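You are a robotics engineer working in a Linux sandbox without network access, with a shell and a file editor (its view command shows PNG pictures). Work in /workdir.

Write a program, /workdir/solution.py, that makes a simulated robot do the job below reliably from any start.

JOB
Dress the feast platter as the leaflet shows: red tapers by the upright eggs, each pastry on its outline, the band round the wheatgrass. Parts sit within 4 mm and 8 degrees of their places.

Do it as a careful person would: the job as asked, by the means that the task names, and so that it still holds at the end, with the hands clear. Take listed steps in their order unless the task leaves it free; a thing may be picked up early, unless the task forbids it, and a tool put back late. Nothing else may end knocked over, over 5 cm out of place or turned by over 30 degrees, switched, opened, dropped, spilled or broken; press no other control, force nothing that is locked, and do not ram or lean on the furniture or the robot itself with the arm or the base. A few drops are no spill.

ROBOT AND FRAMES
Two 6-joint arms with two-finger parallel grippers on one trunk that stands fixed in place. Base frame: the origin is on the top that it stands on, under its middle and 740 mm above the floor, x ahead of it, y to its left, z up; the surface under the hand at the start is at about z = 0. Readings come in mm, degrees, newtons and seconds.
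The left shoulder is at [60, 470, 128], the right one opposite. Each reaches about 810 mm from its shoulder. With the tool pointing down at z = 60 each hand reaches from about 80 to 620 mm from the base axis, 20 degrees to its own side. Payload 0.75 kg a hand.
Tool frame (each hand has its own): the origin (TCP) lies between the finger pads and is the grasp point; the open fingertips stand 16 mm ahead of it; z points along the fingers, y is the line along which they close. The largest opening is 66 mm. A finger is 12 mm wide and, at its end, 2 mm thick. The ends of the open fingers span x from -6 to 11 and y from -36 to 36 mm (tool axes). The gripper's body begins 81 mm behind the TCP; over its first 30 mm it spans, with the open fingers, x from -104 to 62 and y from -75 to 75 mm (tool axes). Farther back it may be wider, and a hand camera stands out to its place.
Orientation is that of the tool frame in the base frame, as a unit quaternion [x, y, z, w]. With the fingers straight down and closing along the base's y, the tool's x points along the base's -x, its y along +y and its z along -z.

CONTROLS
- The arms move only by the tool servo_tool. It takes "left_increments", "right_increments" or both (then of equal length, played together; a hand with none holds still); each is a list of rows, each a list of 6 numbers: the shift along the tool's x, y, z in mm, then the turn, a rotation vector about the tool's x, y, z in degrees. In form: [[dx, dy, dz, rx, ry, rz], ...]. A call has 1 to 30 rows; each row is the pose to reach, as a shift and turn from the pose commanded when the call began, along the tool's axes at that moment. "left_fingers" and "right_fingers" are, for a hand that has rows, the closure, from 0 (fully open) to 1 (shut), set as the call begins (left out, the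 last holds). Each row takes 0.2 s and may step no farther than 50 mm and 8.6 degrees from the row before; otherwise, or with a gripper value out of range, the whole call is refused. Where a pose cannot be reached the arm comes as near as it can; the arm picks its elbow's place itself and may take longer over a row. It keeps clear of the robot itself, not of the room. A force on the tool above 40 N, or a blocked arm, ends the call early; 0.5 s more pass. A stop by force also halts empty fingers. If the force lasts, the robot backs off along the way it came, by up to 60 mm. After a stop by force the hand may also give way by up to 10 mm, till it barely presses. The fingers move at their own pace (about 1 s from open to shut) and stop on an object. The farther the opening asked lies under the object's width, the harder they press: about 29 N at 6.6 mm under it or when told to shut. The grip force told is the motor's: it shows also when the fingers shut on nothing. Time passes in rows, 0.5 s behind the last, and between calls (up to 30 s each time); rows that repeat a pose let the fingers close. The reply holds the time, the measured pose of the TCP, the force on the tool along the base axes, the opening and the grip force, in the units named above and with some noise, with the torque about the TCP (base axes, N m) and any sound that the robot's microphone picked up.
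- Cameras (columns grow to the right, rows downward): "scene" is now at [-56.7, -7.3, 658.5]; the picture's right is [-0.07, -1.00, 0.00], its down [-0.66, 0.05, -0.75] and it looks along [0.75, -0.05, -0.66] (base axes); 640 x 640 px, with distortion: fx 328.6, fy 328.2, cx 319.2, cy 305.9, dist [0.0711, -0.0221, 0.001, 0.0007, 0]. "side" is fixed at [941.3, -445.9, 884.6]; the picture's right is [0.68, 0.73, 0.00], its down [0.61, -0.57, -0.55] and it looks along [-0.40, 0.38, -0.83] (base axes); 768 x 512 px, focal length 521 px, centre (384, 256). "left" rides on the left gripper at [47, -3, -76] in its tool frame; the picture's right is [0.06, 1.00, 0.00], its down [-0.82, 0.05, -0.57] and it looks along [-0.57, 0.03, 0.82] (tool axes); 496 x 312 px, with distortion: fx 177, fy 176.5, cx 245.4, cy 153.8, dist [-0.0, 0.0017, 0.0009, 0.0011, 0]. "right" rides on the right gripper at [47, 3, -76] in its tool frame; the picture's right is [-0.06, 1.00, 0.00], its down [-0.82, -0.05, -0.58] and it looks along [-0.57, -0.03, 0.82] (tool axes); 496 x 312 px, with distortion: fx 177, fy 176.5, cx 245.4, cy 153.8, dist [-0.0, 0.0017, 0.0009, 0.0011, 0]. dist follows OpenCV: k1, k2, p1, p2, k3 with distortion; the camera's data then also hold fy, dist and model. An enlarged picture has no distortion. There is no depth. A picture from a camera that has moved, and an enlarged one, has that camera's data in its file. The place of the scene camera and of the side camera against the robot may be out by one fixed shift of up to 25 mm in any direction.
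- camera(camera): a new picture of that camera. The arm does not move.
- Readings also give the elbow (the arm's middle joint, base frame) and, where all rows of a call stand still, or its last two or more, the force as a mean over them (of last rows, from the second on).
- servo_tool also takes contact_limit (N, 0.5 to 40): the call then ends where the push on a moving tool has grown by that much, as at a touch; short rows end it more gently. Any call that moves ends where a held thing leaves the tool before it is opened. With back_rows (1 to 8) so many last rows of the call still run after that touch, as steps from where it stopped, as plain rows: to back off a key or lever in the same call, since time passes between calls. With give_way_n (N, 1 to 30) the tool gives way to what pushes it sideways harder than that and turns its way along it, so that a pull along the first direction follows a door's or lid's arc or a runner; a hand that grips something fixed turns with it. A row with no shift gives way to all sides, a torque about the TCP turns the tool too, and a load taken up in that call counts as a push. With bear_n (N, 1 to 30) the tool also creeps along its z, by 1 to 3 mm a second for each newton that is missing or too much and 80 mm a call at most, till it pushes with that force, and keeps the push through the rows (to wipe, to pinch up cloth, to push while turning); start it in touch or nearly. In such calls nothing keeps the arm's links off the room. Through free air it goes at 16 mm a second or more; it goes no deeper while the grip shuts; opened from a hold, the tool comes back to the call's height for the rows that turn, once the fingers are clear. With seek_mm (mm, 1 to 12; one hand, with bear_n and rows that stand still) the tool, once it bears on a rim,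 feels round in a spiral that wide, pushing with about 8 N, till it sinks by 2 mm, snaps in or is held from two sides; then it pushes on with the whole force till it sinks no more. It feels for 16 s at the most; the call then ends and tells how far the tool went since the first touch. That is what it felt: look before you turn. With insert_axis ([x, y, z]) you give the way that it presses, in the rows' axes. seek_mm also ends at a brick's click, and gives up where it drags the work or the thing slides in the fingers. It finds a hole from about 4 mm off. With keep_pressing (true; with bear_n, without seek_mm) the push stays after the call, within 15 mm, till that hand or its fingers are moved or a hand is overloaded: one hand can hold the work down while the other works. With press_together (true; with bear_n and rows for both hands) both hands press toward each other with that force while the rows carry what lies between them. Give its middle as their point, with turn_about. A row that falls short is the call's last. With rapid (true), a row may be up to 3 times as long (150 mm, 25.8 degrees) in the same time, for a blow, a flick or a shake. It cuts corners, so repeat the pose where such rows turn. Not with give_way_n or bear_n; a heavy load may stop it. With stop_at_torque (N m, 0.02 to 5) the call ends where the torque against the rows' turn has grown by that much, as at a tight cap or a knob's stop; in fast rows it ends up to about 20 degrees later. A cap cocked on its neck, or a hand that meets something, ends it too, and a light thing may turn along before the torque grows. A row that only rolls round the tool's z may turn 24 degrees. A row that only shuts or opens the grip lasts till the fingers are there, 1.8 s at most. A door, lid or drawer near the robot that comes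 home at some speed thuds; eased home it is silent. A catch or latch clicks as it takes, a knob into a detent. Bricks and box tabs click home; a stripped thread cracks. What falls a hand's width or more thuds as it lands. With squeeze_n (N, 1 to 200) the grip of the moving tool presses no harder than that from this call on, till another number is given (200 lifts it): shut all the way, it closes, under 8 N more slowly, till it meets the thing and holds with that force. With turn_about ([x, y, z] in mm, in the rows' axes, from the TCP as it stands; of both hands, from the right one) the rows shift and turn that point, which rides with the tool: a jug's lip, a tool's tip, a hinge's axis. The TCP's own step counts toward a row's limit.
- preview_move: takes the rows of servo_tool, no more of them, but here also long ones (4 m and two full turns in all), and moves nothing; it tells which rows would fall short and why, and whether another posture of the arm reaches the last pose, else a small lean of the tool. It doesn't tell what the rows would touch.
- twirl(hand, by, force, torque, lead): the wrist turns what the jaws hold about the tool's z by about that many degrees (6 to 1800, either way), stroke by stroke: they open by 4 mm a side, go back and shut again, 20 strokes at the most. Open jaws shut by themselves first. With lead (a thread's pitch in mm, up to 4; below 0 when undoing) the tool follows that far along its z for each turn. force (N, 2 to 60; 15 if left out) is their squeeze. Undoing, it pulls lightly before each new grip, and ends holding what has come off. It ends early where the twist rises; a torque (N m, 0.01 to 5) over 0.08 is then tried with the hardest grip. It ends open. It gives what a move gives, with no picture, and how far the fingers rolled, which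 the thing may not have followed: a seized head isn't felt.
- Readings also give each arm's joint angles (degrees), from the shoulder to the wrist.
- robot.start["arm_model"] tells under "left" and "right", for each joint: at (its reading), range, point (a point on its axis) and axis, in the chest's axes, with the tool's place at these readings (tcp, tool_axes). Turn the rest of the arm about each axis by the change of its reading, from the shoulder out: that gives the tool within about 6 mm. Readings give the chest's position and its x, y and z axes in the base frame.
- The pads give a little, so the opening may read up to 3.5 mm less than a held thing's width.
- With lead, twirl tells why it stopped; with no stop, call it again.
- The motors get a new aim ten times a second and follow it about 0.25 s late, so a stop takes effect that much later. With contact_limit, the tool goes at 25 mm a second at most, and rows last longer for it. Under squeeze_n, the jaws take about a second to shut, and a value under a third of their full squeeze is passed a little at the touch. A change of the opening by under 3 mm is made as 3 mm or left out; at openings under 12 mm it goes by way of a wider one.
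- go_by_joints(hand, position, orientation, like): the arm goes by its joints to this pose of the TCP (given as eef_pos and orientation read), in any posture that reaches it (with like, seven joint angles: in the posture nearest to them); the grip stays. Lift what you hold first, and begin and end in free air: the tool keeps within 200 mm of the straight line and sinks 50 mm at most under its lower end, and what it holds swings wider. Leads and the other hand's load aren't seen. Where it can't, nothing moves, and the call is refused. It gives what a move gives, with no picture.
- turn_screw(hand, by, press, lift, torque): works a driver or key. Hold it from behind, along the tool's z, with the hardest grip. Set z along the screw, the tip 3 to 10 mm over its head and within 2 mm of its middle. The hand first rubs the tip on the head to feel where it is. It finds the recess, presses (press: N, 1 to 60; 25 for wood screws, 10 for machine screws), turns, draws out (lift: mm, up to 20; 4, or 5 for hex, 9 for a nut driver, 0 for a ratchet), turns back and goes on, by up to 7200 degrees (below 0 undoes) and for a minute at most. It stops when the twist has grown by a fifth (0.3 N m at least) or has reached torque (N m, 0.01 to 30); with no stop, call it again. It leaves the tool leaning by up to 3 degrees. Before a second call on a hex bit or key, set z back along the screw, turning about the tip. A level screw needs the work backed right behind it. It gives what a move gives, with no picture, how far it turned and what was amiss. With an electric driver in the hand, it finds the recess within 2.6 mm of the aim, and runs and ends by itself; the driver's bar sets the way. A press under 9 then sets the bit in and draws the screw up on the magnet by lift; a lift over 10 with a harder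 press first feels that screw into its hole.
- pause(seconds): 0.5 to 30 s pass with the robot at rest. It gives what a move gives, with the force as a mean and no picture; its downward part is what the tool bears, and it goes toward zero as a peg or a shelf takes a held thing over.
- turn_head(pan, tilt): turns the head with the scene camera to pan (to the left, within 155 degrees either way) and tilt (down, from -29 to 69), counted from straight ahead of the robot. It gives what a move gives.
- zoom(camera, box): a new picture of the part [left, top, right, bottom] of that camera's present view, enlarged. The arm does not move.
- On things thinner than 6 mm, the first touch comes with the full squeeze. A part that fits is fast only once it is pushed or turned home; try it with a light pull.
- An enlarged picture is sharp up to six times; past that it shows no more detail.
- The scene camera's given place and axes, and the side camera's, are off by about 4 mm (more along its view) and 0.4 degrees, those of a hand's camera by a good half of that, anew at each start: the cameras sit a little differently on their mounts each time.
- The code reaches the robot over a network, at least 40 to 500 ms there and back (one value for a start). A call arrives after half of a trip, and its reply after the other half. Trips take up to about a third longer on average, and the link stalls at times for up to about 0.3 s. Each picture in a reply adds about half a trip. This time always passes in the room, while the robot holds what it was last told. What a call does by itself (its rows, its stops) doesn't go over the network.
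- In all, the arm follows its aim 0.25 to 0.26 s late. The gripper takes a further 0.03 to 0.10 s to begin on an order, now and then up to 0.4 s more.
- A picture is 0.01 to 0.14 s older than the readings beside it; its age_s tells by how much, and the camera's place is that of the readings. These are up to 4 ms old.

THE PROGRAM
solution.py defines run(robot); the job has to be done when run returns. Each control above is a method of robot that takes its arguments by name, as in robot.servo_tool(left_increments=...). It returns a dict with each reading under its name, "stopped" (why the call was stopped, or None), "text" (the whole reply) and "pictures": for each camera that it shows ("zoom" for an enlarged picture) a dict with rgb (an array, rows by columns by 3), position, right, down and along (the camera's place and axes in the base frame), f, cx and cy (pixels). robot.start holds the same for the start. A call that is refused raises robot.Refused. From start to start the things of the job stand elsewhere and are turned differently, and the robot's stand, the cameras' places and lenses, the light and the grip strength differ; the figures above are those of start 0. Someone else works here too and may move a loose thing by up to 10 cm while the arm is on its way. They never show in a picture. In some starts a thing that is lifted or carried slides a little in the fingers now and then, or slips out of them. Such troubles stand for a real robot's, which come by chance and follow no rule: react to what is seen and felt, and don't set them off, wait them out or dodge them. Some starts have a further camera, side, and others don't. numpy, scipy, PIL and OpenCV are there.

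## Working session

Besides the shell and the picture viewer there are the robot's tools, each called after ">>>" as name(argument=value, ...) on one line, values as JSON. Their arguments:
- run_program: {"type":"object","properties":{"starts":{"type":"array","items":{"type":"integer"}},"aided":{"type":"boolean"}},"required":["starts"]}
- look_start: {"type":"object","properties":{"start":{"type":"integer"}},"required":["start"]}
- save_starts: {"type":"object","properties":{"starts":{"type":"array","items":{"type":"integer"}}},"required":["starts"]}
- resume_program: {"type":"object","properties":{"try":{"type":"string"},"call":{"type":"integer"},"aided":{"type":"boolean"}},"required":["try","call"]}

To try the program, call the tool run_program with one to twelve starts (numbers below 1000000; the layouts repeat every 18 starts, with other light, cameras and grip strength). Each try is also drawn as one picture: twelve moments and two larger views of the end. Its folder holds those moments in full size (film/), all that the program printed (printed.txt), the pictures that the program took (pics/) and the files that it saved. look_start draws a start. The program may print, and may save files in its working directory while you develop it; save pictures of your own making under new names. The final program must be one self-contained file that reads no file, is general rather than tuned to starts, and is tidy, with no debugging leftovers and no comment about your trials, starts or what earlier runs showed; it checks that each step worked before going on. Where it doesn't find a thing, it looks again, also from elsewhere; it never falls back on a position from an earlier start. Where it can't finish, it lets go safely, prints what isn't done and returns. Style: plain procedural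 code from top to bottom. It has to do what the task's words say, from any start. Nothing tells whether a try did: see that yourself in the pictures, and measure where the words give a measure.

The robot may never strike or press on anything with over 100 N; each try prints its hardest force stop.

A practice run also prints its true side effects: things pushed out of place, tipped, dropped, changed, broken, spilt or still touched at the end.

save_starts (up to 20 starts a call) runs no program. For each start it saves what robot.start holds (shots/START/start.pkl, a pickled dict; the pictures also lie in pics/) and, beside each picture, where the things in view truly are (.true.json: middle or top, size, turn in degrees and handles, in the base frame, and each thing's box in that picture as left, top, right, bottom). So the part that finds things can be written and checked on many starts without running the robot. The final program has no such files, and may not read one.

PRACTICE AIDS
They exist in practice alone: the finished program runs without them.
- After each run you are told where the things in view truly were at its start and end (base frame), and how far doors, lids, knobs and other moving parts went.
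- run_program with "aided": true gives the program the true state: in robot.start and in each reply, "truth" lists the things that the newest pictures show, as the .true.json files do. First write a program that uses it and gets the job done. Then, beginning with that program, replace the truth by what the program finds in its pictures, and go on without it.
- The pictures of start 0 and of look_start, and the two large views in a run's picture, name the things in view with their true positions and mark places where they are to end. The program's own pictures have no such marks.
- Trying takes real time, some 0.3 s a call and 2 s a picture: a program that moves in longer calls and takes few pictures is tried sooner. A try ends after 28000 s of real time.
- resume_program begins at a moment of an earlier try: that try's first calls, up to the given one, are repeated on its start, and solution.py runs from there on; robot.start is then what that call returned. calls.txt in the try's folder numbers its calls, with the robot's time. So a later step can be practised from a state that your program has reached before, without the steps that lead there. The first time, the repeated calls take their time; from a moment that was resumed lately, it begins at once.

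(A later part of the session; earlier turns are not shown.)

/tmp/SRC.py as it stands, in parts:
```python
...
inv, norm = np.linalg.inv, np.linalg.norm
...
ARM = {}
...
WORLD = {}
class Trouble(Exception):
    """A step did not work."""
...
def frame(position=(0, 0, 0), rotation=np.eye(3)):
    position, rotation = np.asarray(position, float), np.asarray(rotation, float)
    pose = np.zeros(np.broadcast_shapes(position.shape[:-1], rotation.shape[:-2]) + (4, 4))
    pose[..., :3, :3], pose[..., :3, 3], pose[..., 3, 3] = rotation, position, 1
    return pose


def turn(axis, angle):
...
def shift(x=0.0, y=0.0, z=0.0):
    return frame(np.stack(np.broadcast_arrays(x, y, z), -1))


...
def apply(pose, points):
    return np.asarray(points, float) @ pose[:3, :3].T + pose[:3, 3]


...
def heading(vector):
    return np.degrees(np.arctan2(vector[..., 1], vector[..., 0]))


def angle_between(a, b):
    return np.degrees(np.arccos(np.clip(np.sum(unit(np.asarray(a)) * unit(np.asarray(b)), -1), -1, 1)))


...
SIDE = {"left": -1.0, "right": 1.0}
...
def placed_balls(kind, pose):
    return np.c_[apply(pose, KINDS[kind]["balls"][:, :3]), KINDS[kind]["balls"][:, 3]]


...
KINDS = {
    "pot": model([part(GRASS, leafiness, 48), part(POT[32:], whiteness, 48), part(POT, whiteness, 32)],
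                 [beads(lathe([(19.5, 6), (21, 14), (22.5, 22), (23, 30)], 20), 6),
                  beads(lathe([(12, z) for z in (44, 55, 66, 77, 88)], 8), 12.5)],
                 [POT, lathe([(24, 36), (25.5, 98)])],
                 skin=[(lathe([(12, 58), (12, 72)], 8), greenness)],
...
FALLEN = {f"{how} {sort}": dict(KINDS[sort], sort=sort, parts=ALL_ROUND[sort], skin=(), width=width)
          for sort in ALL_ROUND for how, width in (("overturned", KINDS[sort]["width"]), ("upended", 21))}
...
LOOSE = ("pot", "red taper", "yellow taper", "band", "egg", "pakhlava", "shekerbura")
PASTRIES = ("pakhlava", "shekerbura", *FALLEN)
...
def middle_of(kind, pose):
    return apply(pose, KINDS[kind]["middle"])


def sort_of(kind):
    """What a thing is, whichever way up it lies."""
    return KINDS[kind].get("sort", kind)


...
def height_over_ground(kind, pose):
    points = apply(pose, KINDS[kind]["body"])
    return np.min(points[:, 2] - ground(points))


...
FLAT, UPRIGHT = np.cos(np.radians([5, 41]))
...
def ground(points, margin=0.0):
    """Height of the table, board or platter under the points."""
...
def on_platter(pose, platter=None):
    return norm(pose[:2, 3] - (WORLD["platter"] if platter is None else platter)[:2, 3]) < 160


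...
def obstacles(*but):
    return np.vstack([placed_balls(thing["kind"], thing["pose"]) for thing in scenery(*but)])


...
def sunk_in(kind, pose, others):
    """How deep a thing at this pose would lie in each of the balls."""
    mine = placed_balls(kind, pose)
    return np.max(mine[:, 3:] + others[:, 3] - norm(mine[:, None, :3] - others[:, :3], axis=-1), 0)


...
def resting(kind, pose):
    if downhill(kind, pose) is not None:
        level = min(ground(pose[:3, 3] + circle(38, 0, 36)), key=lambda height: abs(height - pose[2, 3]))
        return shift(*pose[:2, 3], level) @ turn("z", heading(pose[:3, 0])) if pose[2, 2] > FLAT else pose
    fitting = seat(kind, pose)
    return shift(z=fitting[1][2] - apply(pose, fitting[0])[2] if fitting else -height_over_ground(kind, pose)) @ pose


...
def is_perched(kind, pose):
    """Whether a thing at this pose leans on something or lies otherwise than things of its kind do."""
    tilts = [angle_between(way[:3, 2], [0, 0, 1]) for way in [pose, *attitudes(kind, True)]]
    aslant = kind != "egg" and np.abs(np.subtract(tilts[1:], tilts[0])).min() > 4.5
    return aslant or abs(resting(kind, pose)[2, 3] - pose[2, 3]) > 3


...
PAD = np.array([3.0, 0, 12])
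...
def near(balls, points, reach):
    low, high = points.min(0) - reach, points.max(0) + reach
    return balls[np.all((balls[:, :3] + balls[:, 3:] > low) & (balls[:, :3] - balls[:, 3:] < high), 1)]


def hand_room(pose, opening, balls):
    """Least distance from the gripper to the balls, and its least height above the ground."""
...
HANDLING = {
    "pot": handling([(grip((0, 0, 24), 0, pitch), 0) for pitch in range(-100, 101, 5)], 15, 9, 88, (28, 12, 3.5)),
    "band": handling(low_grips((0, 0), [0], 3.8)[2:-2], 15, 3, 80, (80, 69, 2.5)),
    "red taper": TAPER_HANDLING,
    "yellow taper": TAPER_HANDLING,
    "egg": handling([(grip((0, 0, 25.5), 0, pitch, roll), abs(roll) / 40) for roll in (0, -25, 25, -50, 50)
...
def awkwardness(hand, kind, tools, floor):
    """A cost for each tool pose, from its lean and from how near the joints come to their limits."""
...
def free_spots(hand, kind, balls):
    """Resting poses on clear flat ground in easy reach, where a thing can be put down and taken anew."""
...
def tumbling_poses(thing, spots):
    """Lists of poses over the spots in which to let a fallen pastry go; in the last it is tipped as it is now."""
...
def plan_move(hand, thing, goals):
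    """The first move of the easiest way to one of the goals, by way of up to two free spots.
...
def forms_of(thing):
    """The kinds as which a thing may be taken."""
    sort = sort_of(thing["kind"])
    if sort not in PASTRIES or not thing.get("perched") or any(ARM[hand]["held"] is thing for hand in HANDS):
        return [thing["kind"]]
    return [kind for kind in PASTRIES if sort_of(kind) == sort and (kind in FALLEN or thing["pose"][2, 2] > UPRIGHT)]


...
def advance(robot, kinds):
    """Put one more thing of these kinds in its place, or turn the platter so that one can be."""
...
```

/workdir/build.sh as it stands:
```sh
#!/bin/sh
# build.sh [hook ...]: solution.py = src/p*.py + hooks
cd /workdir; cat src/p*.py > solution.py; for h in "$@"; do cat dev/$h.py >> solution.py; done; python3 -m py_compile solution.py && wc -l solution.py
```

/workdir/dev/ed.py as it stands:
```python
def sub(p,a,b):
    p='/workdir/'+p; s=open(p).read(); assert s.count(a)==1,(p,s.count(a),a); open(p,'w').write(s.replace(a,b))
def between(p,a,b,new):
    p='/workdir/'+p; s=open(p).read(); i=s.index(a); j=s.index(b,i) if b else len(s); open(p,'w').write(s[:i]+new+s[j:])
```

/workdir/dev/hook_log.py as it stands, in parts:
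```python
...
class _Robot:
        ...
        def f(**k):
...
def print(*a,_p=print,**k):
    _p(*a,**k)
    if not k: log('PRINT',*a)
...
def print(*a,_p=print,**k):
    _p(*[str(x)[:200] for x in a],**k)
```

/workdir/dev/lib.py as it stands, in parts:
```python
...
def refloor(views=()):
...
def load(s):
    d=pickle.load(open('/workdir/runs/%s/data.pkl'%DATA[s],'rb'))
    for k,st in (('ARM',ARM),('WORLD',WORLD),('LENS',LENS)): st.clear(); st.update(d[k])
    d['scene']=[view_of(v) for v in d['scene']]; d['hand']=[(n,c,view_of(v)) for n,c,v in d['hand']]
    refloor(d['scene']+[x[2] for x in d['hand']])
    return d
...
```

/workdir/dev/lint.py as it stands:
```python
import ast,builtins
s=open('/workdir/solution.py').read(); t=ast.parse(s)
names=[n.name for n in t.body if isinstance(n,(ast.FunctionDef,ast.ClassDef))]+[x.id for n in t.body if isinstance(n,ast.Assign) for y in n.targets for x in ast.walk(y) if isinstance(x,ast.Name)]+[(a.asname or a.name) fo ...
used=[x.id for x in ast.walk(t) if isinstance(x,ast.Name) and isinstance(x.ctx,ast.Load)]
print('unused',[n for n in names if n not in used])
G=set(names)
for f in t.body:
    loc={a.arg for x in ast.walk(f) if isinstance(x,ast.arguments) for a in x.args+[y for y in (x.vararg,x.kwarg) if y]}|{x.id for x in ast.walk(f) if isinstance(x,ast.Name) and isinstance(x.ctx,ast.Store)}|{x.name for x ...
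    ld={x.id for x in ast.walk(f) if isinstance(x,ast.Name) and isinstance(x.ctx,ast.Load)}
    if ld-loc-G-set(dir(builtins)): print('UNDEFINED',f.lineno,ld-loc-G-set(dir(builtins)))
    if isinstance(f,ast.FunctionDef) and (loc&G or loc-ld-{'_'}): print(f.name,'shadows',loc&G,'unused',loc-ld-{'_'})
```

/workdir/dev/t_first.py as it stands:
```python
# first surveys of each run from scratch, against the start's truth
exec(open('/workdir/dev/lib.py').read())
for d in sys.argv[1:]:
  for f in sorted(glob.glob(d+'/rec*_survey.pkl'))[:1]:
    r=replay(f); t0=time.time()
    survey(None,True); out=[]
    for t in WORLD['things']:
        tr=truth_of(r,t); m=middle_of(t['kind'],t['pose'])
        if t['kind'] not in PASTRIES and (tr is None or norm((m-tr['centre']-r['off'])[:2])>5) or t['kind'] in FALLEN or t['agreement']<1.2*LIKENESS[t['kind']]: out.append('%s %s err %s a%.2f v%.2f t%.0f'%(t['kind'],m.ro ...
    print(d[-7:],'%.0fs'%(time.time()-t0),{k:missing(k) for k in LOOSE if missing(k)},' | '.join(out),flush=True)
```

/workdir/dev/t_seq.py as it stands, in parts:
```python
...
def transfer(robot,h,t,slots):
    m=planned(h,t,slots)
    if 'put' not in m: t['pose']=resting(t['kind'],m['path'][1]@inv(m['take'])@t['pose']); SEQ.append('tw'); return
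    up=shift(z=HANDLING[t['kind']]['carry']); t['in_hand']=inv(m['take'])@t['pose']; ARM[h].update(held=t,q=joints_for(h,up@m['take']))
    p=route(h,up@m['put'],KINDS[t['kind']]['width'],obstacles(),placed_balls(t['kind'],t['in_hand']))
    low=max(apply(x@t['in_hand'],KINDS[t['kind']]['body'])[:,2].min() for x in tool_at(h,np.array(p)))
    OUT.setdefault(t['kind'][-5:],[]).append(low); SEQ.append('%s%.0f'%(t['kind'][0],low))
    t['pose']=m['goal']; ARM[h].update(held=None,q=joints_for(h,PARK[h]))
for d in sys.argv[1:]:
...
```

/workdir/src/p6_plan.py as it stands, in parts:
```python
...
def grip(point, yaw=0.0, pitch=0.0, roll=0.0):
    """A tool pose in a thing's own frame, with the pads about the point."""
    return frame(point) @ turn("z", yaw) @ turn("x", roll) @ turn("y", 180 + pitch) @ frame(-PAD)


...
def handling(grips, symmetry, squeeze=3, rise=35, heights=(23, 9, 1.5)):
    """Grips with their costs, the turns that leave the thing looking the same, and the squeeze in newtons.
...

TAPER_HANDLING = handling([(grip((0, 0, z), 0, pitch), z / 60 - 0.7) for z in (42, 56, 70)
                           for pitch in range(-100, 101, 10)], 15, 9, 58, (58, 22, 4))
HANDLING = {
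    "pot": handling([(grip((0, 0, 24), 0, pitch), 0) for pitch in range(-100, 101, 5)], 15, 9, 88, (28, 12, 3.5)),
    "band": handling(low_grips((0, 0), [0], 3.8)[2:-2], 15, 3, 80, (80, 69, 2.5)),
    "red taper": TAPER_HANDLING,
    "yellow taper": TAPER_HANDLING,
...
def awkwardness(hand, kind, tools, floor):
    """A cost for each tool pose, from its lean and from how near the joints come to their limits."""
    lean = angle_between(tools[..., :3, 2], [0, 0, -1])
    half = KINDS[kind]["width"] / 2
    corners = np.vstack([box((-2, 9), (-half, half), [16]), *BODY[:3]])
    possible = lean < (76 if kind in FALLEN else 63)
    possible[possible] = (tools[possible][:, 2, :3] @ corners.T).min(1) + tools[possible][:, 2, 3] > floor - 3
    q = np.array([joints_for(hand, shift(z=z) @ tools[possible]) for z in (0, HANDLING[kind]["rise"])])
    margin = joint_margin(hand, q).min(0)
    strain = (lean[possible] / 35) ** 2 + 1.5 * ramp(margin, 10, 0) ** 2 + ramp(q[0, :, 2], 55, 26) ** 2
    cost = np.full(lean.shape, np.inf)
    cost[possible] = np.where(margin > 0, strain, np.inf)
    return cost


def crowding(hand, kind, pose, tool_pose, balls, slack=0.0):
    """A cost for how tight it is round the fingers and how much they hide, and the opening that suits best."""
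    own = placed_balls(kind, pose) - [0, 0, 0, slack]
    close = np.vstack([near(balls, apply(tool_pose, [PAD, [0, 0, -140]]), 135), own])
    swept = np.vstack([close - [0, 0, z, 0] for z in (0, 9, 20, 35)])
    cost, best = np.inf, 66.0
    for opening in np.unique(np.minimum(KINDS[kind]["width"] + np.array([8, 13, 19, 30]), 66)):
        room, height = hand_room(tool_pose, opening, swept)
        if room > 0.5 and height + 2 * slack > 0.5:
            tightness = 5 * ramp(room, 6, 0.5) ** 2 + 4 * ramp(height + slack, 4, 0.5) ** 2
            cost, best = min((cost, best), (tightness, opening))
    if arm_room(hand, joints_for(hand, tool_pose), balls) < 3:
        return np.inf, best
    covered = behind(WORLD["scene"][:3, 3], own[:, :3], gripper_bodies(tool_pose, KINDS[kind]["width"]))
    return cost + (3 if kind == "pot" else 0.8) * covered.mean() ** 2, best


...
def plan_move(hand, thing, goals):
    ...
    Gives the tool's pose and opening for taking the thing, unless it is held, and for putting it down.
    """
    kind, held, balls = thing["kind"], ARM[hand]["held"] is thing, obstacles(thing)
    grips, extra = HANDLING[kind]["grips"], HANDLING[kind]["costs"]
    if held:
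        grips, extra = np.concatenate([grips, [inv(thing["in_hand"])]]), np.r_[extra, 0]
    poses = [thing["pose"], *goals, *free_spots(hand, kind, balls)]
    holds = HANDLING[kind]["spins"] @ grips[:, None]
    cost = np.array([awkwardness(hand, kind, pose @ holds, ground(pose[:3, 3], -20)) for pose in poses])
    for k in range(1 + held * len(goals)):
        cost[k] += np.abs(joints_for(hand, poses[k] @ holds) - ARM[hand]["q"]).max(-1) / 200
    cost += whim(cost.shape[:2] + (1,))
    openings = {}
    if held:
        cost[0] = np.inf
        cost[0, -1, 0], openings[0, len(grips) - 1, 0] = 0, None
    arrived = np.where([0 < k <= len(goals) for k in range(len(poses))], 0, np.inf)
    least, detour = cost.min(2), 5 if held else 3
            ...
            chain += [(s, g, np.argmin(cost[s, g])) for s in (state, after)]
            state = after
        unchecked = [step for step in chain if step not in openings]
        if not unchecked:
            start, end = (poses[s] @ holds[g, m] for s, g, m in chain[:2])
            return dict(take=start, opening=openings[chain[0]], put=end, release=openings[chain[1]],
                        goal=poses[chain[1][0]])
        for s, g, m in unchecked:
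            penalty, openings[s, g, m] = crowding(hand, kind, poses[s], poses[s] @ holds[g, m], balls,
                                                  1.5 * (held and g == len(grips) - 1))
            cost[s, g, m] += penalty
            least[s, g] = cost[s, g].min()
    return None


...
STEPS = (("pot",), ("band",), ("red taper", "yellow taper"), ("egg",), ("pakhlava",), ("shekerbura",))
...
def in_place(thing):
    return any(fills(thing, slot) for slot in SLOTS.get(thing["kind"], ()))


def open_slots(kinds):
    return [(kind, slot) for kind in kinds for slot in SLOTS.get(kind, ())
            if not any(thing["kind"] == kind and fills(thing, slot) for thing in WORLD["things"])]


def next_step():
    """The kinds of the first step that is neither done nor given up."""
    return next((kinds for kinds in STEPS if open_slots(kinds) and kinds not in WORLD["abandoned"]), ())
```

```bash
cd /workdir && python3 - <<'EOF'
exec(open('dev/ed.py').read())
between('src/p6_plan.py','TAPER_HANDLING =','HANDLING = {','''TAPER_HANDLING = handling([(grip((0, 0, z), 0, pitch), z / 60 - 0.7)
                           for z in (42, 56, 70) for pitch in range(-60, 61, 10)]
                          + [(grip((way * (4.9 - pitch / 24), 0, z), 0, way * pitch), z / 30)
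                             for z in (42, 56) for pitch in range(40, 131, 10) for way in (-1, 1)],
                          15, 9, 58, (58, 22, 4))
''')
sub('src/p6_plan.py','(way * (4.9 - pitch / 24), 0, z)','(way * min(2.9, 1.2 + abs(pitch - 90) / 13), 0, z)')
EOF
cat > dev/t_fallen.py <<'EOF'
# random fallen poses in a realistic state; ideal execution till the thing is in place
__name__='x'; args=sys.argv[1:] if 'sys' in dir() else __import__('sys').argv[1:]
import sys; sys.argv=sys.argv[:1]
exec(open('/workdir/dev/t_seq.py').read())
def look_around(*a): raise Trouble('look around')
rng=np.random.default_rng(int(args[1])); D=sorted(glob.glob('/workdir/runs/031_start*')); kind=args[0]; step=[s for s in STEPS if kind in s][0]
def attitude():
    y=turn('z',rng.uniform(0,360))
    if kind=='band': return y@turn('y',90*(rng.random()<.2))
    if kind=='pakhlava': return y@[np.eye(4),turn('x',180),turn('x',90)@turn('z',31.2)][int(args[3])]
    if kind=='shekerbura': return y@[np.eye(4),turn('x',180),turn('y',-90)][int(args[3])]
    return y@turn('y',{'egg':101,'pot':97}.get(kind,90))
for n in range(int(args[2])):
    while True:
        F=sorted(glob.glob(D[rng.integers(len(D))]+'/state*.pkl'))[2:]; s=pickle.load(open(F[rng.integers(len(F))],'rb')); ARM.update(s['ARM']); WORLD.clear(); WORLD.update(s['WORLD']); refloor()
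        if all(t['kind'] in LOOSE for t in WORLD['things']) and next_step()==step and open_slots([kind]) and not any(map(missing,LOOSE)) and all(in_place(t) or not on_platter(t['pose']) for t in WORLD['things']): break
    t=[t for t in WORLD['things'] if t['kind']==kind and not in_place(t)][0]; h=KINDS[kind]['hand']; a=t['pose'][:3,3]; b=WORLD['platter'][:3,3]+[-70,-SIDE[h]*50,0]
    while True:
        A=attitude(); p=frame(a+(b-a)*rng.random()+rng.normal(0,40,3)-middle_of(kind,A))@A; p=shift(z=-height_over_ground(kind,p))@p
        if sunk_in(kind,p,obstacles(t)).max()<1 and np.ptp(ground(apply(p,KINDS[kind]['body'])))==0 and middle_of(kind,p)[0]<WORLD['edge']-10: break
    t.update(pose=p,perched=is_perched(kind,p),kind=("" if kind not in PASTRIES or p[2,2]>UPRIGHT else "overturned ")+kind); SEQ=[]; t0=time.time(); WORLD['doubt']=1; m=middle_of(kind,p); r=norm((m-WORLD['platter'][:3,3])[:2])
    for _ in range(25):
        if in_place(t) or WORLD['doubt']>5: break
        try: advance(None,step)
        except Trouble as e: SEQ.append('!!'+str(e)[:12]); WORLD['doubt']+=1
    print('OK ' if in_place(t) else 'BAD',m.round(),'r %.0f tilt %.0f'%(r,angle_between(p[:3,2],[0,0,1])),'%.0fs'%(time.time()-t0),' '.join(SEQ),flush=True)
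EOF
python3 - <<'EOF'
exec(open('/workdir/dev/ed.py').read())
sub('dev/t_seq.py',"""    t['pose']=m['goal']; ARM""","""    t['pose']=m['goal']; t['perched']=t['pose'][2,2]<.4 and t['kind'] in FALLEN
    if t['kind'] in FALLEN and not t['perched']: t['kind']=sort_of(t['kind']); t['pose']=resting(t['kind'],frame(t['pose'][:3,3])@turn('z',heading(t['pose'][:3,0])))
    ARM""")
EOF
export OMP_NUM_THREADS=1 OPENBLAS_NUM_THREADS=1; (timeout 560 sh -c "python3 dev/t_fallen.py band 0 14; python3 dev/t_fallen.py egg 0 12; python3 dev/t_fallen.py pot 0 5" > /tmp/a.txt 2>&1 &); timeout 560 python3 dev/t_fallen.py 'red taper' 0 16; cat /tmp/a.txt
```

```text
OK  [ 457. -238.    6.] r 186 tilt 90 12s y75 !!no way was f !!no way was f r68 r66
BAD [ 417. -114.   11.] r 105 tilt 90 21s !!no way was f !!no way was f !!no way was f r65 y66 +55 +55 y80 !!no way was f !!no way was f
OK  [ 460. -269.   16.] r 237 tilt 90 9s r67 y108 +55 +55 y79 r98
BAD [ 347. -173.    6.] r 208 tilt 90 20s y68 !!no way was f r98 y110 +60 y82 +60 !!no way was f !!no way was f !!the red tape !!look around
OK  [ 431. -400.   16.] r 356 tilt 90 9s r70 y68 r68 y110 +55 +55 y80 r73
OK  [ 506. -168.   11.] r 119 tilt 90 14s !!no way was f !!no way was f !!no way was f y76 r68 r78
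OK  [ 422. -186.    6.] r 190 tilt 90 11s r68 r68 -46 -46 -46 y68 r70
BAD [ 419. -203.    6.] r 180 tilt 90 15s y74 r69 r67 y104 +27 +27 +27 +27 y79 !!no way was f !!no way was f !!no way was f !!the red tape !!look around
OK  [ 397. -318.   16.] r 319 tilt 90 9s -60 y67 -20 r73
BAD [ 448. -298.   16.] r 265 tilt 90 19s r69 r67 y104 +55 +55 y79 !!no way was f !!no way was f !!no way was f !!the red tape !!look around
OK  [ 438. -192.    6.] r 185 tilt 90 20s -32 -32 -32 -32 y70 !!no way was f y65 !!no way was f r68 r65
OK  [ 442. -120.   11.] r 108 tilt 90 9s r68 -65 -65 y71 r78
OK  [ 545. -291.   16.] r 242 tilt 90 3s y68 r68 r68
OK  [ 422. -100.   11.] r 97 tilt 90 15s -60 r113 +45 +45 r73
OK  [ 466. -364.   16.] r 314 tilt 90 6s y112 +55 +55 y80 r83
OK  [ 402. -267.   16.] r 249 tilt 90 12s y68 r74 r68 -65 -65 y71 r67
OK  [ 446. -286.   18.] r 260 tilt 0 1s b121
OK  [496. -85.  14.] r 63 tilt 0 1s b121
OK  [ 461. -169.   14.] r 134 tilt 0 0s b121
BAD [ 470. -223.   28.] r 190 tilt 90 1s !!no way was f !!no way was f !!no way was f !!the band is  !!look around
OK  [ 487. -320.   18.] r 272 tilt 0 1s b121
OK  [ 492. -110.   14.] r 66 tilt 0 1s b121
OK  [445. -96.  14.] r 74 tilt 0 1s b121
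OK  [ 484. -143.   14.] r 108 tilt 0 1s b121
OK  [ 513. -145.   14.] r 103 tilt 0 1s b121
OK  [ 517. -164.   14.] r 114 tilt 0 1s b121
OK  [ 409. -104.   14.] r 126 tilt 0 1s b121
OK  [ 469. -147.   14.] r 133 tilt 0 0s b121
OK  [ 428. -124.   14.] r 106 tilt 0 1s b121
OK  [ 477. -122.   33.] r 84 tilt 90 1s b122
OK  [ 618. -106.   25.] r 114 tilt 101 2s e42 e48
OK  [ 695. -331.   20.] r 351 tilt 101 9s e42 +90 +45 +45 e39 e47
OK  [ 603. -130.   25.] r 113 tilt 101 4s e37 +60 e47
OK  [ 674. -337.   20.] r 339 tilt 101 5s -65 -65 e42 e41
OK  [ 552. -305.   30.] r 276 tilt 101 4s +50 e38 e47
OK  [ 481. -138.   25.] r 100 tilt 101 5s e42 -65 -65 e41 e41
OK  [ 566. -151.   25.] r 133 tilt 101 9s e41 +90 +45 +45 e42 e37 e47
OK  [ 640. -190.   20.] r 210 tilt 101 5s -65 -65 e47 e47
OK  [ 440. -151.   25.] r 129 tilt 101 4s e36 -50 -50 e34
OK  [417. -83.  25.] r 119 tilt 101 10s e57 e42 +90 +45 +45 e52
OK  [ 448. -117.   25.] r 94 tilt 101 8s +20 e37 e62
OK  [ 534. -183.   25.] r 135 tilt 101 1s e38 e47
OK  [ 522. -112.   36.] r 87 tilt 97 0s p38
OK  [ 510. -421.   41.] r 360 tilt 97 1s p53
OK  [ 451. -141.   36.] r 109 tilt 97 1s p43
OK  [ 492. -160.   36.] r 113 tilt 97 1s p37
OK  [ 449. -138.   36.] r 106 tilt 97 5s p106 p123
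```

```bash
cd /workdir && cat > /tmp/w.py <<'EOF'
import sys
src=open('/workdir/dev/t_fallen.py').read()
src=src[:src.index('    for _ in range(25):')]+'''
    if n not in (0,1,3,5,7,9,10): continue
    pose=p; balls=obstacles(t); way=HANDLING[kind]
    holds=(way['spins']@way['grips'][:,None]).reshape(-1,4,4); c=awkwardness(h,kind,pose@holds,ground(pose[:3,3],-20))
    ok=[k for k in np.nonzero(np.isfinite(c))[0] if np.isfinite(crowding(h,kind,pose,pose@holds[k],balls)[0])]
    sp=free_spots(h,kind,balls); N=[0]; _c=crowding
    def crowding(*a,_c=_c): N[0]+=1; return _c(*a)
    mv=plan_move(h,t,[WORLD['platter']@s for _,s in open_slots([kind])]); crowding=_c
    print(n,m,'yaw %.0f'%heading(p[:3,2]),np.isfinite(c).sum(),len(ok),sorted({int(round(np.degrees(np.arctan2(norm(holds[k][:2,2]),-holds[k][2,2])))) for k in ok}),'spots',len(sp),[x[:2,3] for x in sp[::37]],'calls',N,mv is not None)
'''
exec(src)
EOF
python3 /tmp/w.py 'red taper' 0 11
```

```text
0 [ 457.  -237.7    5.8] yaw -7 186 4 [110, 120, 130] spots 74 [array([ 510., -415.]), array([ 510., -340.])] calls [2196] False
1 [ 416.8 -113.7   10.8] yaw -16 177 7 [100, 110, 120, 130] spots 74 [array([ 495., -400.]), array([ 495., -325.])] calls [2241] False
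3 [ 346.9 -173.2    5.8] yaw 133 256 12 [80, 90, 100, 110, 120, 130] spots 74 [array([ 285., -250.]), array([ 510., -325.])] calls [2306] False
5 [ 505.6 -167.6   10.8] yaw 23 117 20 [90, 100, 110, 120, 130] spots 74 [array([ 510., -400.]), array([ 510., -325.])] calls [2043] False
7 [ 419.4 -202.6    5.8] yaw 175 238 0 [] spots 74 [array([ 495., -400.]), array([ 495., -325.])] calls [672] False
9 [ 448.3 -297.8   15.8] yaw -149 226 2 [110, 120] spots 74 [array([ 495., -400.]), array([ 495., -325.])] calls [2319] False
10 [ 438.  -192.1    5.8] yaw 141 250 2 [120] spots 74 [array([ 315., -505.]), array([ 525., -415.])] calls [2346] False
```

```bash
cd /workdir && python3 - <<'EOF'
exec(open('dev/ed.py').read())
P='src/p6_plan.py'
between(P,'TAPER_HANDLING =','HANDLING = {','''TAPER_HANDLING = handling([(grip((0, 0, z), 0, pitch), z / 60 - 0.7)
                           for z in (42, 56, 70) for pitch in range(-60, 61, 10)]
                          + [(grip((way * min(2.9, 1.2 + abs(pitch - 90) / 13), 0, z), 0, way * pitch), cost)
                             for z, cost in ((24, 3), (42, 1.4), (56, 1.8), (70, 3))
                             for pitch in range(45, 136, 15) for way in (-1, 1)], 15, 9, 58, (58, 22, 4))
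''')
sub(P,'''    half = KINDS[kind]["width"] / 2
''','''    half = KINDS[kind]["width"] / 2 + 6.5
''')
sub(P,'''    possible[possible] = (tools[possible][:, 2, :3] @ corners.T).min(1) + tools[possible][:, 2, 3] > floor - 3
''','''    possible[possible] = (tools[possible][:, 2, :3] @ corners.T).min(1) + (tools[..., 2, 3] - floor)[possible] > 0.5
''')
sub(P,'''    cost = np.array([awkwardness(hand, kind, pose @ holds, ground(pose[:3, 3], -20)) for pose in poses])
''','''    slack = 1.5 * held * (np.arange(len(grips)) == len(grips) - 1)
    cost = np.array([awkwardness(hand, kind, pose @ holds, ground(pose[:3, 3], -20) - 2 * slack[:, None])
                     for pose in poses])
''')
sub(P,'''            penalty, openings[s, g, m] = crowding(hand, kind, poses[s], poses[s] @ holds[g, m], balls,
                                                  1.5 * (held and g == len(grips) - 1))''','''            penalty, openings[s, g, m] = crowding(hand, kind, poses[s], poses[s] @ holds[g, m], balls, slack[g])''')
EOF
python3 /tmp/w.py 'red taper' 0 11
```

```text
0 [ 457.  -237.7    5.8] yaw -7 44 7 [75, 90, 105, 120] spots 74 [array([ 510., -415.]), array([ 510., -340.])] calls [405] True
1 [ 416.8 -113.7   10.8] yaw -16 43 8 [90, 105, 120] spots 74 [array([ 495., -400.]), array([ 495., -325.])] calls [636] True
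3 [ 346.9 -173.2    5.8] yaw 133 48 18 [75, 90, 105, 120, 135] spots 74 [array([ 285., -250.]), array([ 510., -325.])] calls [385] True
5 [ 505.6 -167.6   10.8] yaw 23 119 30 [90, 105, 120, 135] spots 74 [array([ 510., -400.]), array([ 510., -325.])] calls [376] True
7 [ 419.4 -202.6    5.8] yaw 175 46 2 [60, 75] spots 74 [array([ 495., -400.]), array([ 495., -325.])] calls [80] True
9 [ 448.3 -297.8   15.8] yaw -149 25 6 [75, 90, 105, 120] spots 74 [array([ 495., -400.]), array([ 495., -325.])] calls [489] True
10 [ 438.  -192.1    5.8] yaw 141 48 8 [90, 105, 120, 135] spots 74 [array([ 315., -505.]), array([ 525., -415.])] calls [1259] True
```

```bash
cd /workdir && export OMP_NUM_THREADS=1 OPENBLAS_NUM_THREADS=1; (timeout 570 sh -c "python3 dev/t_fallen.py shekerbura 0 10 0; python3 dev/t_fallen.py shekerbura 1 10 1; python3 dev/t_fallen.py shekerbura 2 6 2" > /tmp/a.txt 2>&1 &); timeout 570 sh -c "python3 dev/t_fallen.py 'yellow taper' 0 10; python3 dev/t_fallen.py pakhlava 0 8 0; python3 dev/t_fallen.py pakhlava 1 6 1; python3 dev/t_fallen.py pakhlava 2 10 2" | cut -c1-150; cut -c1-150 /tmp/a.txt
```

```text
OK  [ 440. -237.    6.] r 192 tilt 90 1s y68 y68
OK  [ 376. -195.    6.] r 195 tilt 90 7s r67 y68 y76 +55 +55 y73
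OK  [ 502. -252.   16.] r 216 tilt 90 2s y83
OK  [ 450. -122.   11.] r 114 tilt 90 1s y73
BAD [ 487. -102.   11.] r 84 tilt 90 4s !!no way was f !!no way was f !!no way was f !!no way was f !!no way was f
OK  [ 491. -168.   11.] r 122 tilt 90 7s y68 -45 -45 y68 y68
OK  [ 453. -107.   11.] r 116 tilt 90 12s y68 r68 r67 -46 -46 -46 y69 r68 y83
OK  [ 444. -104.   11.] r 123 tilt 90 9s y68 -46 -46 -46 y69 r68 y68
BAD [ 343. -249.    6.] r 258 tilt 90 9s r69 r67 y76 +55 +55 !!no way was f r93 !!no way was f !!no way was f !!the yellow t !!look around
OK  [ 439. -210.    6.] r 181 tilt 90 6s y86 +36 +24 +24 +24 y64
BAD [442.  15.  15.] r 68 tilt 0 83s !!no way was f !!no way was f !!no way was f +30 !!no way was f !!no way was f
OK  [475. 213.  20.] r 268 tilt 0 16s -45 -45 p33 p33
OK  [489. 277.  20.] r 303 tilt 0 16s -50 -50 p39 p33 -60 p34
OK  [518.  76.  15.] r 121 tilt 0 11s p33 p33 -40 -40 p35 p33
OK  [561. 256.  20.] r 305 tilt 0 3s -30 p33
OK  [441.  44.  15.] r 129 tilt 0 9s p48 -46 -46 -46 p33 p37
OK  [527. 231.  20.] r 281 tilt 0 4s -30 p33
OK  [422. 112.  10.] r 192 tilt 0 33s -22 -16 -25 -25 p33 p38 -13 -26 -20 -20 -20 -20 p35 p29
BAD [460.  40.  15.] r 98 tilt 180 30s o47 p32 p35 -40 -40 p39 o42 o41 o41 o41 o41 o41 o41 o41 o41 o41 o41 o41 o41 o41 o41 o41 o41 o41 o41 o41
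BAD [674. 233.  10.] r 325 tilt 180 40s -40 -40 p33 p33 o48 o41 o41 o41 o41 o41 o41 o41 o41 o41 o41 o41 o41 o41 o41 o41 o41 o41 o41 o41 o41 o41
BAD [520. 193.  20.] r 230 tilt 180 25s o41 o41 o41 o41 o41 o41 o41 o41 o41 o41 o41 o41 o41 o41 o41 o41 o41 o41 o41 o41 o41 o41 o41 o41 o41
BAD [545.  54.  15.] r 99 tilt 180 34s o38 -35 -35 p48 o35 o33 o33 o33 o33 o33 o33 o33 o33 o33 o33 o33 o33 o33 o33 o33 o33 o33 o33 o33 o33 o33
BAD [452. 126.  10.] r 200 tilt 180 41s -22 -22 -22 -11 -11 p37 p33 o41 o41 o41 o41 o41 o41 o41 o41 o41 o41 o41 o41 o41 o41 o41 o41 o41 o41 o41 o41 o4
BAD [457.  55.  15.] r 127 tilt 180 40s o54 p33 -90 p33 p43 o42 o41 o41 o41 o41 o41 o41 o41 o41 o41 o41 o41 o41 o41 o41 o41 o41 o41 o41 o41
OK  [695. 237.  17.] r 324 tilt 90 16s p33 -35 -35 p48 tw u48 p34
OK  [496.  55.  22.] r 118 tilt 90 21s u48 +50 +50 p33 p38 +60 +30 +30 p33 p33
OK  [470.  44.  22.] r 116 tilt 90 26s u47 p38 -55 -55 p33 p35 -60 -60 p36
OK  [435. 233.  27.] r 280 tilt 90 19s +60 +60 p33 p43 p33 u33 +45 +45 p43
OK  [555.  15.  22.] r 77 tilt 90 24s u83 -40 -40 p33 p33 -60 p38
OK  [424. 222.  27.] r 277 tilt 90 9s p33 p43 p33 u33 -50 p39
OK  [507. 189.  21.] r 229 tilt 0 1s s38
OK  [542. 262.  21.] r 286 tilt 0 1s s38
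BAD [620. 132.  11.] r 190 tilt 0 22s !!no way was f !!no way was f !!no way was f !!the shekerbu !!look around
OK  [682. 326.  11.] r 389 tilt 0 5s -20 s38
OK  [704. 282.  11.] r 383 tilt 0 11s -30 s38 -60 -60 s38 s47
OK  [618. 221.  21.] r 268 tilt 0 3s -20 s43
OK  [670. 199.  11.] r 296 tilt 0 4s +43 +43 +43 s35
OK  [710. 201.  11.] r 291 tilt 0 2s s43 s49
OK  [568. 246.  21.] r 294 tilt 0 7s s33 +46 +46 +46 s38
OK  [590.  22.  16.] r 102 tilt 0 11s +45 +45 s93
OK  [693. 235.  11.] r 313 tilt 180 7s tw s50 s51 o42 o43 s38
OK  [608. 245.  21.] r 300 tilt 180 12s +46 +46 +46 s43 o108 s38
OK  [600. 223.  21.] r 274 tilt 180 2s o43 s38
OK  [516.  81.  16.] r 116 tilt 180 1s o41 s33
OK  [530. 216.  21.] r 266 tilt 180 7s s43 s33 s38 o48 -65 -65 s39
OK  [702. 284.  11.] r 389 tilt 180 13s s33 +40 +40 s33 s33 tw o48 +60 +60 s33
OK  [555. 225.  21.] r 276 tilt 180 6s s43 s33 s38 o41 -65 -65 s34
OK  [641. 235.  21.] r 306 tilt 180 4s o33 o53 s48
OK  [615. 274.  21.] r 317 tilt 180 5s s38 o43 -70 -35 -35 s34
OK  [395. 233.  21.] r 282 tilt 180 1s o51 s33
OK  [612. 269.  28.] r 324 tilt 90 13s s33 +46 +46 +46 s58 u33 s36 s38
BAD [566. 287.  28.] r 333 tilt 90 178s u33 u33 u33 u33 u33 u33 u33 u33 u33 u33 u33 u33 u33 u33 u33 u33 u33 u33 u33 u33 u33 u33 u33 u33 u33
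BAD [455. 203.  28.] r 239 tilt 90 179s u34 u33 u33 u33 u33 u33 u33 u33 u33 u33 u33 u33 u33 u33 u33 u33 u33 u33 u33 u33 u33 u33 u33 u33 u33
OK  [490.  10.  23.] r 72 tilt 90 12s -70 u105 +65 +65 s35
OK  [724. 168.  18.] r 299 tilt 90 3s u38 s46
OK  [710. 277.  18.] r 383 tilt 90 6s s43 s38 u34 -60 -60 s41
```

```bash
cd /workdir && sed -i "s/SEQ.append('%s%.0f'%(t\['kind'\]\[0\],low))/SEQ.append('%s%.0f'%(t['kind'][0],low)+('(t%.0f l%.0f,%.0f)'%tuple(angle_between(x[:3,2],[0,0,s]) for x,s in((m['goal'],1),(m['take'],-1),(m['put'],-1))) if t['kind'] in FALLEN else ''))/" dev/t_seq.py && sed -i "s/for _ in range(25):/for _ in range(9):/; s/\[np.eye(4),turn('x',180),turn('x',90)/[np.eye(4),turn('x',160)@turn('z',rng.choice([0,31,-31])),turn('x',90)/" dev/t_fallen.py; export OMP_NUM_THREADS=1 OPENBLAS_NUM_THREADS=1; (timeout 570 sh -c "python3 dev/t_fallen.py shekerbura 2 3 2" > /tmp/a.txt 2>&1 &); timeout 570 sh -c "python3 dev/t_fallen.py pakhlava 1 8 1" | cut -c1-190; sleep 20; cut -c1-190 /tmp/a.txt
```

```text
OK  [408. 120.  15.] r 192 tilt 160 14s p32 p35 -26 -26 -26 p39 o43(t58 l31,74) p33
BAD [488.   3.  20.] r 84 tilt 160 24s o140(t160 l11,11) p34 p33 +50 +50 p35 p33 +60 +30 +30 p33 o33(t58 l55,50)
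OK  [500. 243.  25.] r 279 tilt 160 6s o41(t160 l9,9) o41(t58 l49,56) +30 p34
OK  [435.  24.  20.] r 119 tilt 160 18s o43(t160 l20,20) -40 -40 p33 p33 o41(t58 l31,74) -60 p33
OK  [478.  73.  21.] r 134 tilt 160 8s o41(t160 l18,18) p33 o61(t58 l41,74) -20 p33
OK  [695. 162.  15.] r 253 tilt 160 6s o49(t160 l43,43) o40(t58 l49,56) -50 p38
OK  [459. 332.  26.] r 391 tilt 160 21s -45 -45 p33 p38 -60 -60 p35 o48(t58 l63,50) p33
OK  [474.  92.  20.] r 125 tilt 160 24s o41(t160 l12,12) p35 -50 -50 p36 p34 -60 -60 p41 o58(t58 l49,74) p33
OK  [612. 269.  28.] r 324 tilt 90 12s s33 +46 +46 +46 s58 u33(t43 l10,37) s36 s38
BAD [566. 287.  28.] r 333 tilt 90 63s u33(t90 l0,0) u33(t90 l0,0) u33(t90 l0,0) u33(t90 l0,0) u33(t90 l0,0) u33(t90 l0,0) u33(t90 l0,0) u33(t90 l0,0) u33(t90 l0,0)
BAD [455. 203.  28.] r 239 tilt 90 64s u34(t90 l0,0) u33(t90 l0,0) u33(t90 l0,0) u33(t90 l0,0) u33(t90 l0,0) u33(t90 l0,0) u33(t90 l0,0) u33(t90 l0,0) u33(t90 l0,0)
```

```bash
cd /workdir && cat > /tmp/w.py <<'EOF'
import sys
src=open('/workdir/dev/t_fallen.py').read()
src=src[:src.index('    for _ in range(9):')]+'''
    if n not in (1,2): continue
    balls=obstacles(t); sp=free_spots(h,kind,balls); print([x[:3,3] for x in sp[::24]])
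    for tier,goals in enumerate(tumbling_poses(t,sp)):
      for k in forms_of(t):
        t['kind']=k; N=[]; _c=crowding
        def crowding(*a,_c=_c): r=_c(*a); N.append((a,r)); return r
        mv=plan_move(h,t,goals); crowding=_c
        print(n,tier,k,len(goals),'calls',len(N),mv is not None)
        if tier==1 and k[0]=='u':
            for a,r in N[:8]: print('   ',a[2][:3,3],r,[np.round(hand_room(a[3],29,b),1) for b in (placed_balls(k,a[2]),balls,np.vstack([placed_balls(k,a[2])-[0,0,z,0] for z in (9,20,35)]))])
'''
exec(src)
EOF
python3 /tmp/w.py shekerbura 2 3 2
```

```text
[array([417., 295.,  10.]), array([552., 310.,  10.])]
1 0 overturned shekerbura 48 calls 0 False
1 0 upended shekerbura 48 calls 0 False
1 1 overturned shekerbura 192 calls 0 False
1 1 upended shekerbura 192 calls 1557 False
    [571.1 277.5  25. ] (np.float64(0.0), np.int64(40)) [array([ 2.9, 18. ]), array([25., 18.]), array([ 2.4, 18. ])]
    [422.  295.5  20.2] (np.float64(inf), 66.0) [array([2.9, 7.4]), array([23.5,  7.4]), array([-2.9,  7.4])]
    [421.8 296.   20.2] (np.float64(inf), 66.0) [array([2.9, 7.4]), array([6.9, 7.4]), array([-2.9,  7.4])]
    [421.5 296.5  20.2] (np.float64(inf), 66.0) [array([2.9, 7.4]), array([14.4,  7.4]), array([-2.9,  7.4])]
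    [421.  296.8  20.2] (np.float64(inf), 66.0) [array([2.9, 7.4]), array([-0. ,  7.4]), array([-2.9,  7.4])]
    [420.5 297.   20.2] (np.float64(inf), 66.0) [array([2.9, 7.4]), array([4.4, 7.4]), array([-2.9,  7.4])]
    [420.  297.1  20.2] (np.float64(inf), 66.0) [array([2.9, 7.4]), array([11.9,  7.4]), array([-2.9,  7.4])]
    [419.5 297.   20.2] (np.float64(inf), 66.0) [array([2.9, 7.4]), array([4.1, 7.4]), array([-2.9,  7.4])]
1 2 overturned shekerbura 192 calls 0 False
1 2 upended shekerbura 192 calls 1544 False
1 3 overturned shekerbura 96 calls 0 False
1 3 upended shekerbura 96 calls 44 True
[array([417., 295.,  10.]), array([552., 310.,  10.])]
2 0 overturned shekerbura 48 calls 0 False
2 0 upended shekerbura 48 calls 0 False
2 1 overturned shekerbura 192 calls 0 False
2 1 upended shekerbura 192 calls 1560 False
    [463.8 209.4  25. ] (np.float64(0.08888888888888889), np.int64(40)) [array([ 3.1, 15.9]), array([25. , 15.9]), array([ 2.7, 15.9])]
    [421.8 296.   20.2] (np.float64(inf), 66.0) [array([3.1, 6.1]), array([25. ,  6.1]), array([-3.7,  6.1])]
    [463.8 209.4  25. ] (np.float64(0.07430385487528346), np.int64(40)) [array([ 2.9, 18. ]), array([25., 18.]), array([ 2.4, 18. ])]
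    [421.8 296.   20.2] (np.float64(inf), 66.0) [array([2.9, 7.4]), array([25. ,  7.4]), array([-2.9,  7.4])]
    [463.8 209.4  25. ] (np.float64(0.0790204081632653), np.int64(40)) [array([ 3.1, 15.9]), array([25. , 15.9]), array([ 2.5, 15.9])]
    [421.8 296.   20.2] (np.float64(inf), 66.0) [array([3.1, 6.1]), array([25. ,  6.1]), array([-3.9,  6.1])]
    [421.5 296.5  20.2] (np.float64(inf), 66.0) [array([2.9, 7.4]), array([25. ,  7.4]), array([-2.9,  7.4])]
    [421.  296.8  20.2] (np.float64(inf), 66.0) [array([2.9, 7.4]), array([25. ,  7.4]), array([-2.9,  7.4])]
2 2 overturned shekerbura 192 calls 0 False
2 2 upended shekerbura 192 calls 1535 False
2 3 overturned shekerbura 96 calls 0 False
2 3 upended shekerbura 96 calls 18 True
```

```bash
cd /workdir && python3 - <<'EOF'
exec(open('dev/ed.py').read())
P='src/p6_plan.py'
sub(P,'''def crowding(hand, kind, pose, tool_pose, balls, slack=0.0):''','''def crowding(hand, kind, pose, tool_pose, balls, slack=0.0, tumbles=False):''')
sub(P,'''    close = np.vstack([near(balls, apply(tool_pose, [PAD, [0, 0, -140]]), 135), own])''','''    close = np.vstack([near(balls, apply(tool_pose, [PAD, [0, 0, -140]]), 135)] + [own] * (not tumbles))''')
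sub(P,'''poses[s] @ holds[g, m], balls, slack[g])''','''poses[s] @ holds[g, m], balls, slack[g],
                                                  kind in FALLEN and 0 < s <= len(goals))''')
EOF
export OMP_NUM_THREADS=1 OPENBLAS_NUM_THREADS=1; (timeout 570 sh -c "python3 dev/t_fallen.py shekerbura 2 5 2" > /tmp/a.txt 2>&1 &); sed "s/turn('x',160)/turn('x',177)/" dev/t_fallen.py > /tmp/f.py; timeout 570 sh -c "python3 /tmp/f.py pakhlava 1 3 1" | cut -c1-190; cut -c1-190 /tmp/a.txt
```

```text
BAD [408. 120.  11.] r 192 tilt 177 18s p32 p35 -26 -26 -26 p39 o33(t177 l27,21) o33(t177 l4,4) o33(t177 l4,4) o33(t177 l4,4) o33(t177 l4,4)
OK  [612. 269.  28.] r 324 tilt 90 10s s33 +46 +46 +46 s58 u38(t43 l0,47) s55
OK  [566. 287.  28.] r 333 tilt 90 1s u33(t43 l0,47) s45
OK  [455. 203.  28.] r 239 tilt 90 5s u33(t43 l0,47) +43 +43 +43 s38
OK  [490.  10.  23.] r 72 tilt 90 12s -70 u109(t43 l31,45) +65 +65 s41
OK  [724. 168.  18.] r 299 tilt 90 1s u38(t43 l46,53) s43Traceback (most recent call last):
  File "/tmp/f.py", line 24, in <module>
    try: advance(None,step)
         ~~~~~~~^^^^^^^^^^^
  File "SRC", line 2308, in advance
  File "<string>", line 12, in transfer
  File "SRC", line 132, in tool_at
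TypeError: unsupported operand type(s) for +: 'NoneType' and 'float'
```

```bash
cd /workdir && ./build.sh && python3 dev/lint.py; awk 'length>120' solution.py; ./build.sh hook_log layouts modes hook_drop; rm -rf src_033; cp -r src src_033; timeout 300 python3 dev/t_first.py runs/031_start1005 runs/031_start1024 runs/031_start1054
```

```text
2421 solution.py
unused ['run']
2563 solution.py
art1005 7s {} 
art1024 8s {} 
art1054 40s {'shekerbura': 1} 
```

```bash
cd /workdir && grep -m5 "survey" runs/031_start1054/log.txt; grep -m5 "admit" runs/031_start1054/log.txt; grep -m2 "survey" runs/031_start*/log.txt | cut -c1-100
```

```text
  25/ 21   11s survey missing {'shekerbura': 1} | 
  61/ 46  140s survey missing {'shekerbura': 1} | 
  88/ 62  255s survey missing {} | 
 114/ 70  312s survey missing {} | pot 0.4/0
 145/ 81  358s survey missing {} | pot 0.4/0 ban 1.3/2
 367/159  675s  admit egg [ 610.9 -291.    13.6] yaw 1 tilt 3 a 0.68
 484/200  871s  admit pakhlava [489.1 180.3  10. ] yaw 2 tilt 1 a 0.83
 504/207  904s  admit pakhlava [529.6 346.6  10.1] yaw 2 tilt 0 a 0.85
 879/334 1553s  admit shekerbura [705.  205.8  -0. ] yaw 169 tilt 1 a 0.77
 904/341 1606s  admit shekerbura [703.5 209.1  -0. ] yaw 173 tilt 1 a 0.79
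runs/031_start1005/log.txt:  15/ 11   11s survey missing {} | 
runs/031_start1005/log.txt:  41/ 26   79s survey missing {} | 
runs/031_start1008/log.txt:  15/ 11    9s survey missing {} | 
runs/031_start1008/log.txt:  41/ 26   73s survey missing {} | 
runs/031_start1014/log.txt:  15/ 11   10s survey missing {} | 
runs/031_start1014/log.txt:  41/ 26   85s survey missing {} | 
runs/031_start1020/log.txt:  15/ 11   11s survey missing {} | 
runs/031_start1020/log.txt:  41/ 26   78s survey missing {} | 
runs/031_start1024/log.txt:  15/ 11   11s survey missing {} | 
runs/031_start1024/log.txt:  41/ 26   77s survey missing {} | 
runs/031_start1028/log.txt:  15/ 11    9s survey missing {} | 
runs/031_start1028/log.txt:  41/ 26   74s survey missing {} | 
runs/031_start1043/log.txt:  15/ 11    9s survey missing {} | 
runs/031_start1043/log.txt:  41/ 26   72s survey missing {} | 
runs/031_start1054/log.txt:  25/ 21   11s survey missing {'shekerbura': 1} | 
runs/031_start1054/log.txt:  61/ 46  140s survey missing {'shekerbura': 1} | 
runs/031_start1070/log.txt:  15/ 11   11s survey missing {} | 
runs/031_start1070/log.txt:  41/ 26   81s survey missing {} | 
runs/031_start1084/log.txt:  15/ 11   12s survey missing {} | 
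runs/031_start1084/log.txt:  41/ 26   77s survey missing {} | 
runs/031_start1085/log.txt:  15/ 11   11s survey missing {} | 
runs/031_start1085/log.txt:  41/ 26   81s survey missing {} | 
runs/031_start377/log.txt:  15/ 11   11s survey missing {} | 
runs/031_start377/log.txt:  41/ 26   79s survey missing {} | 
```

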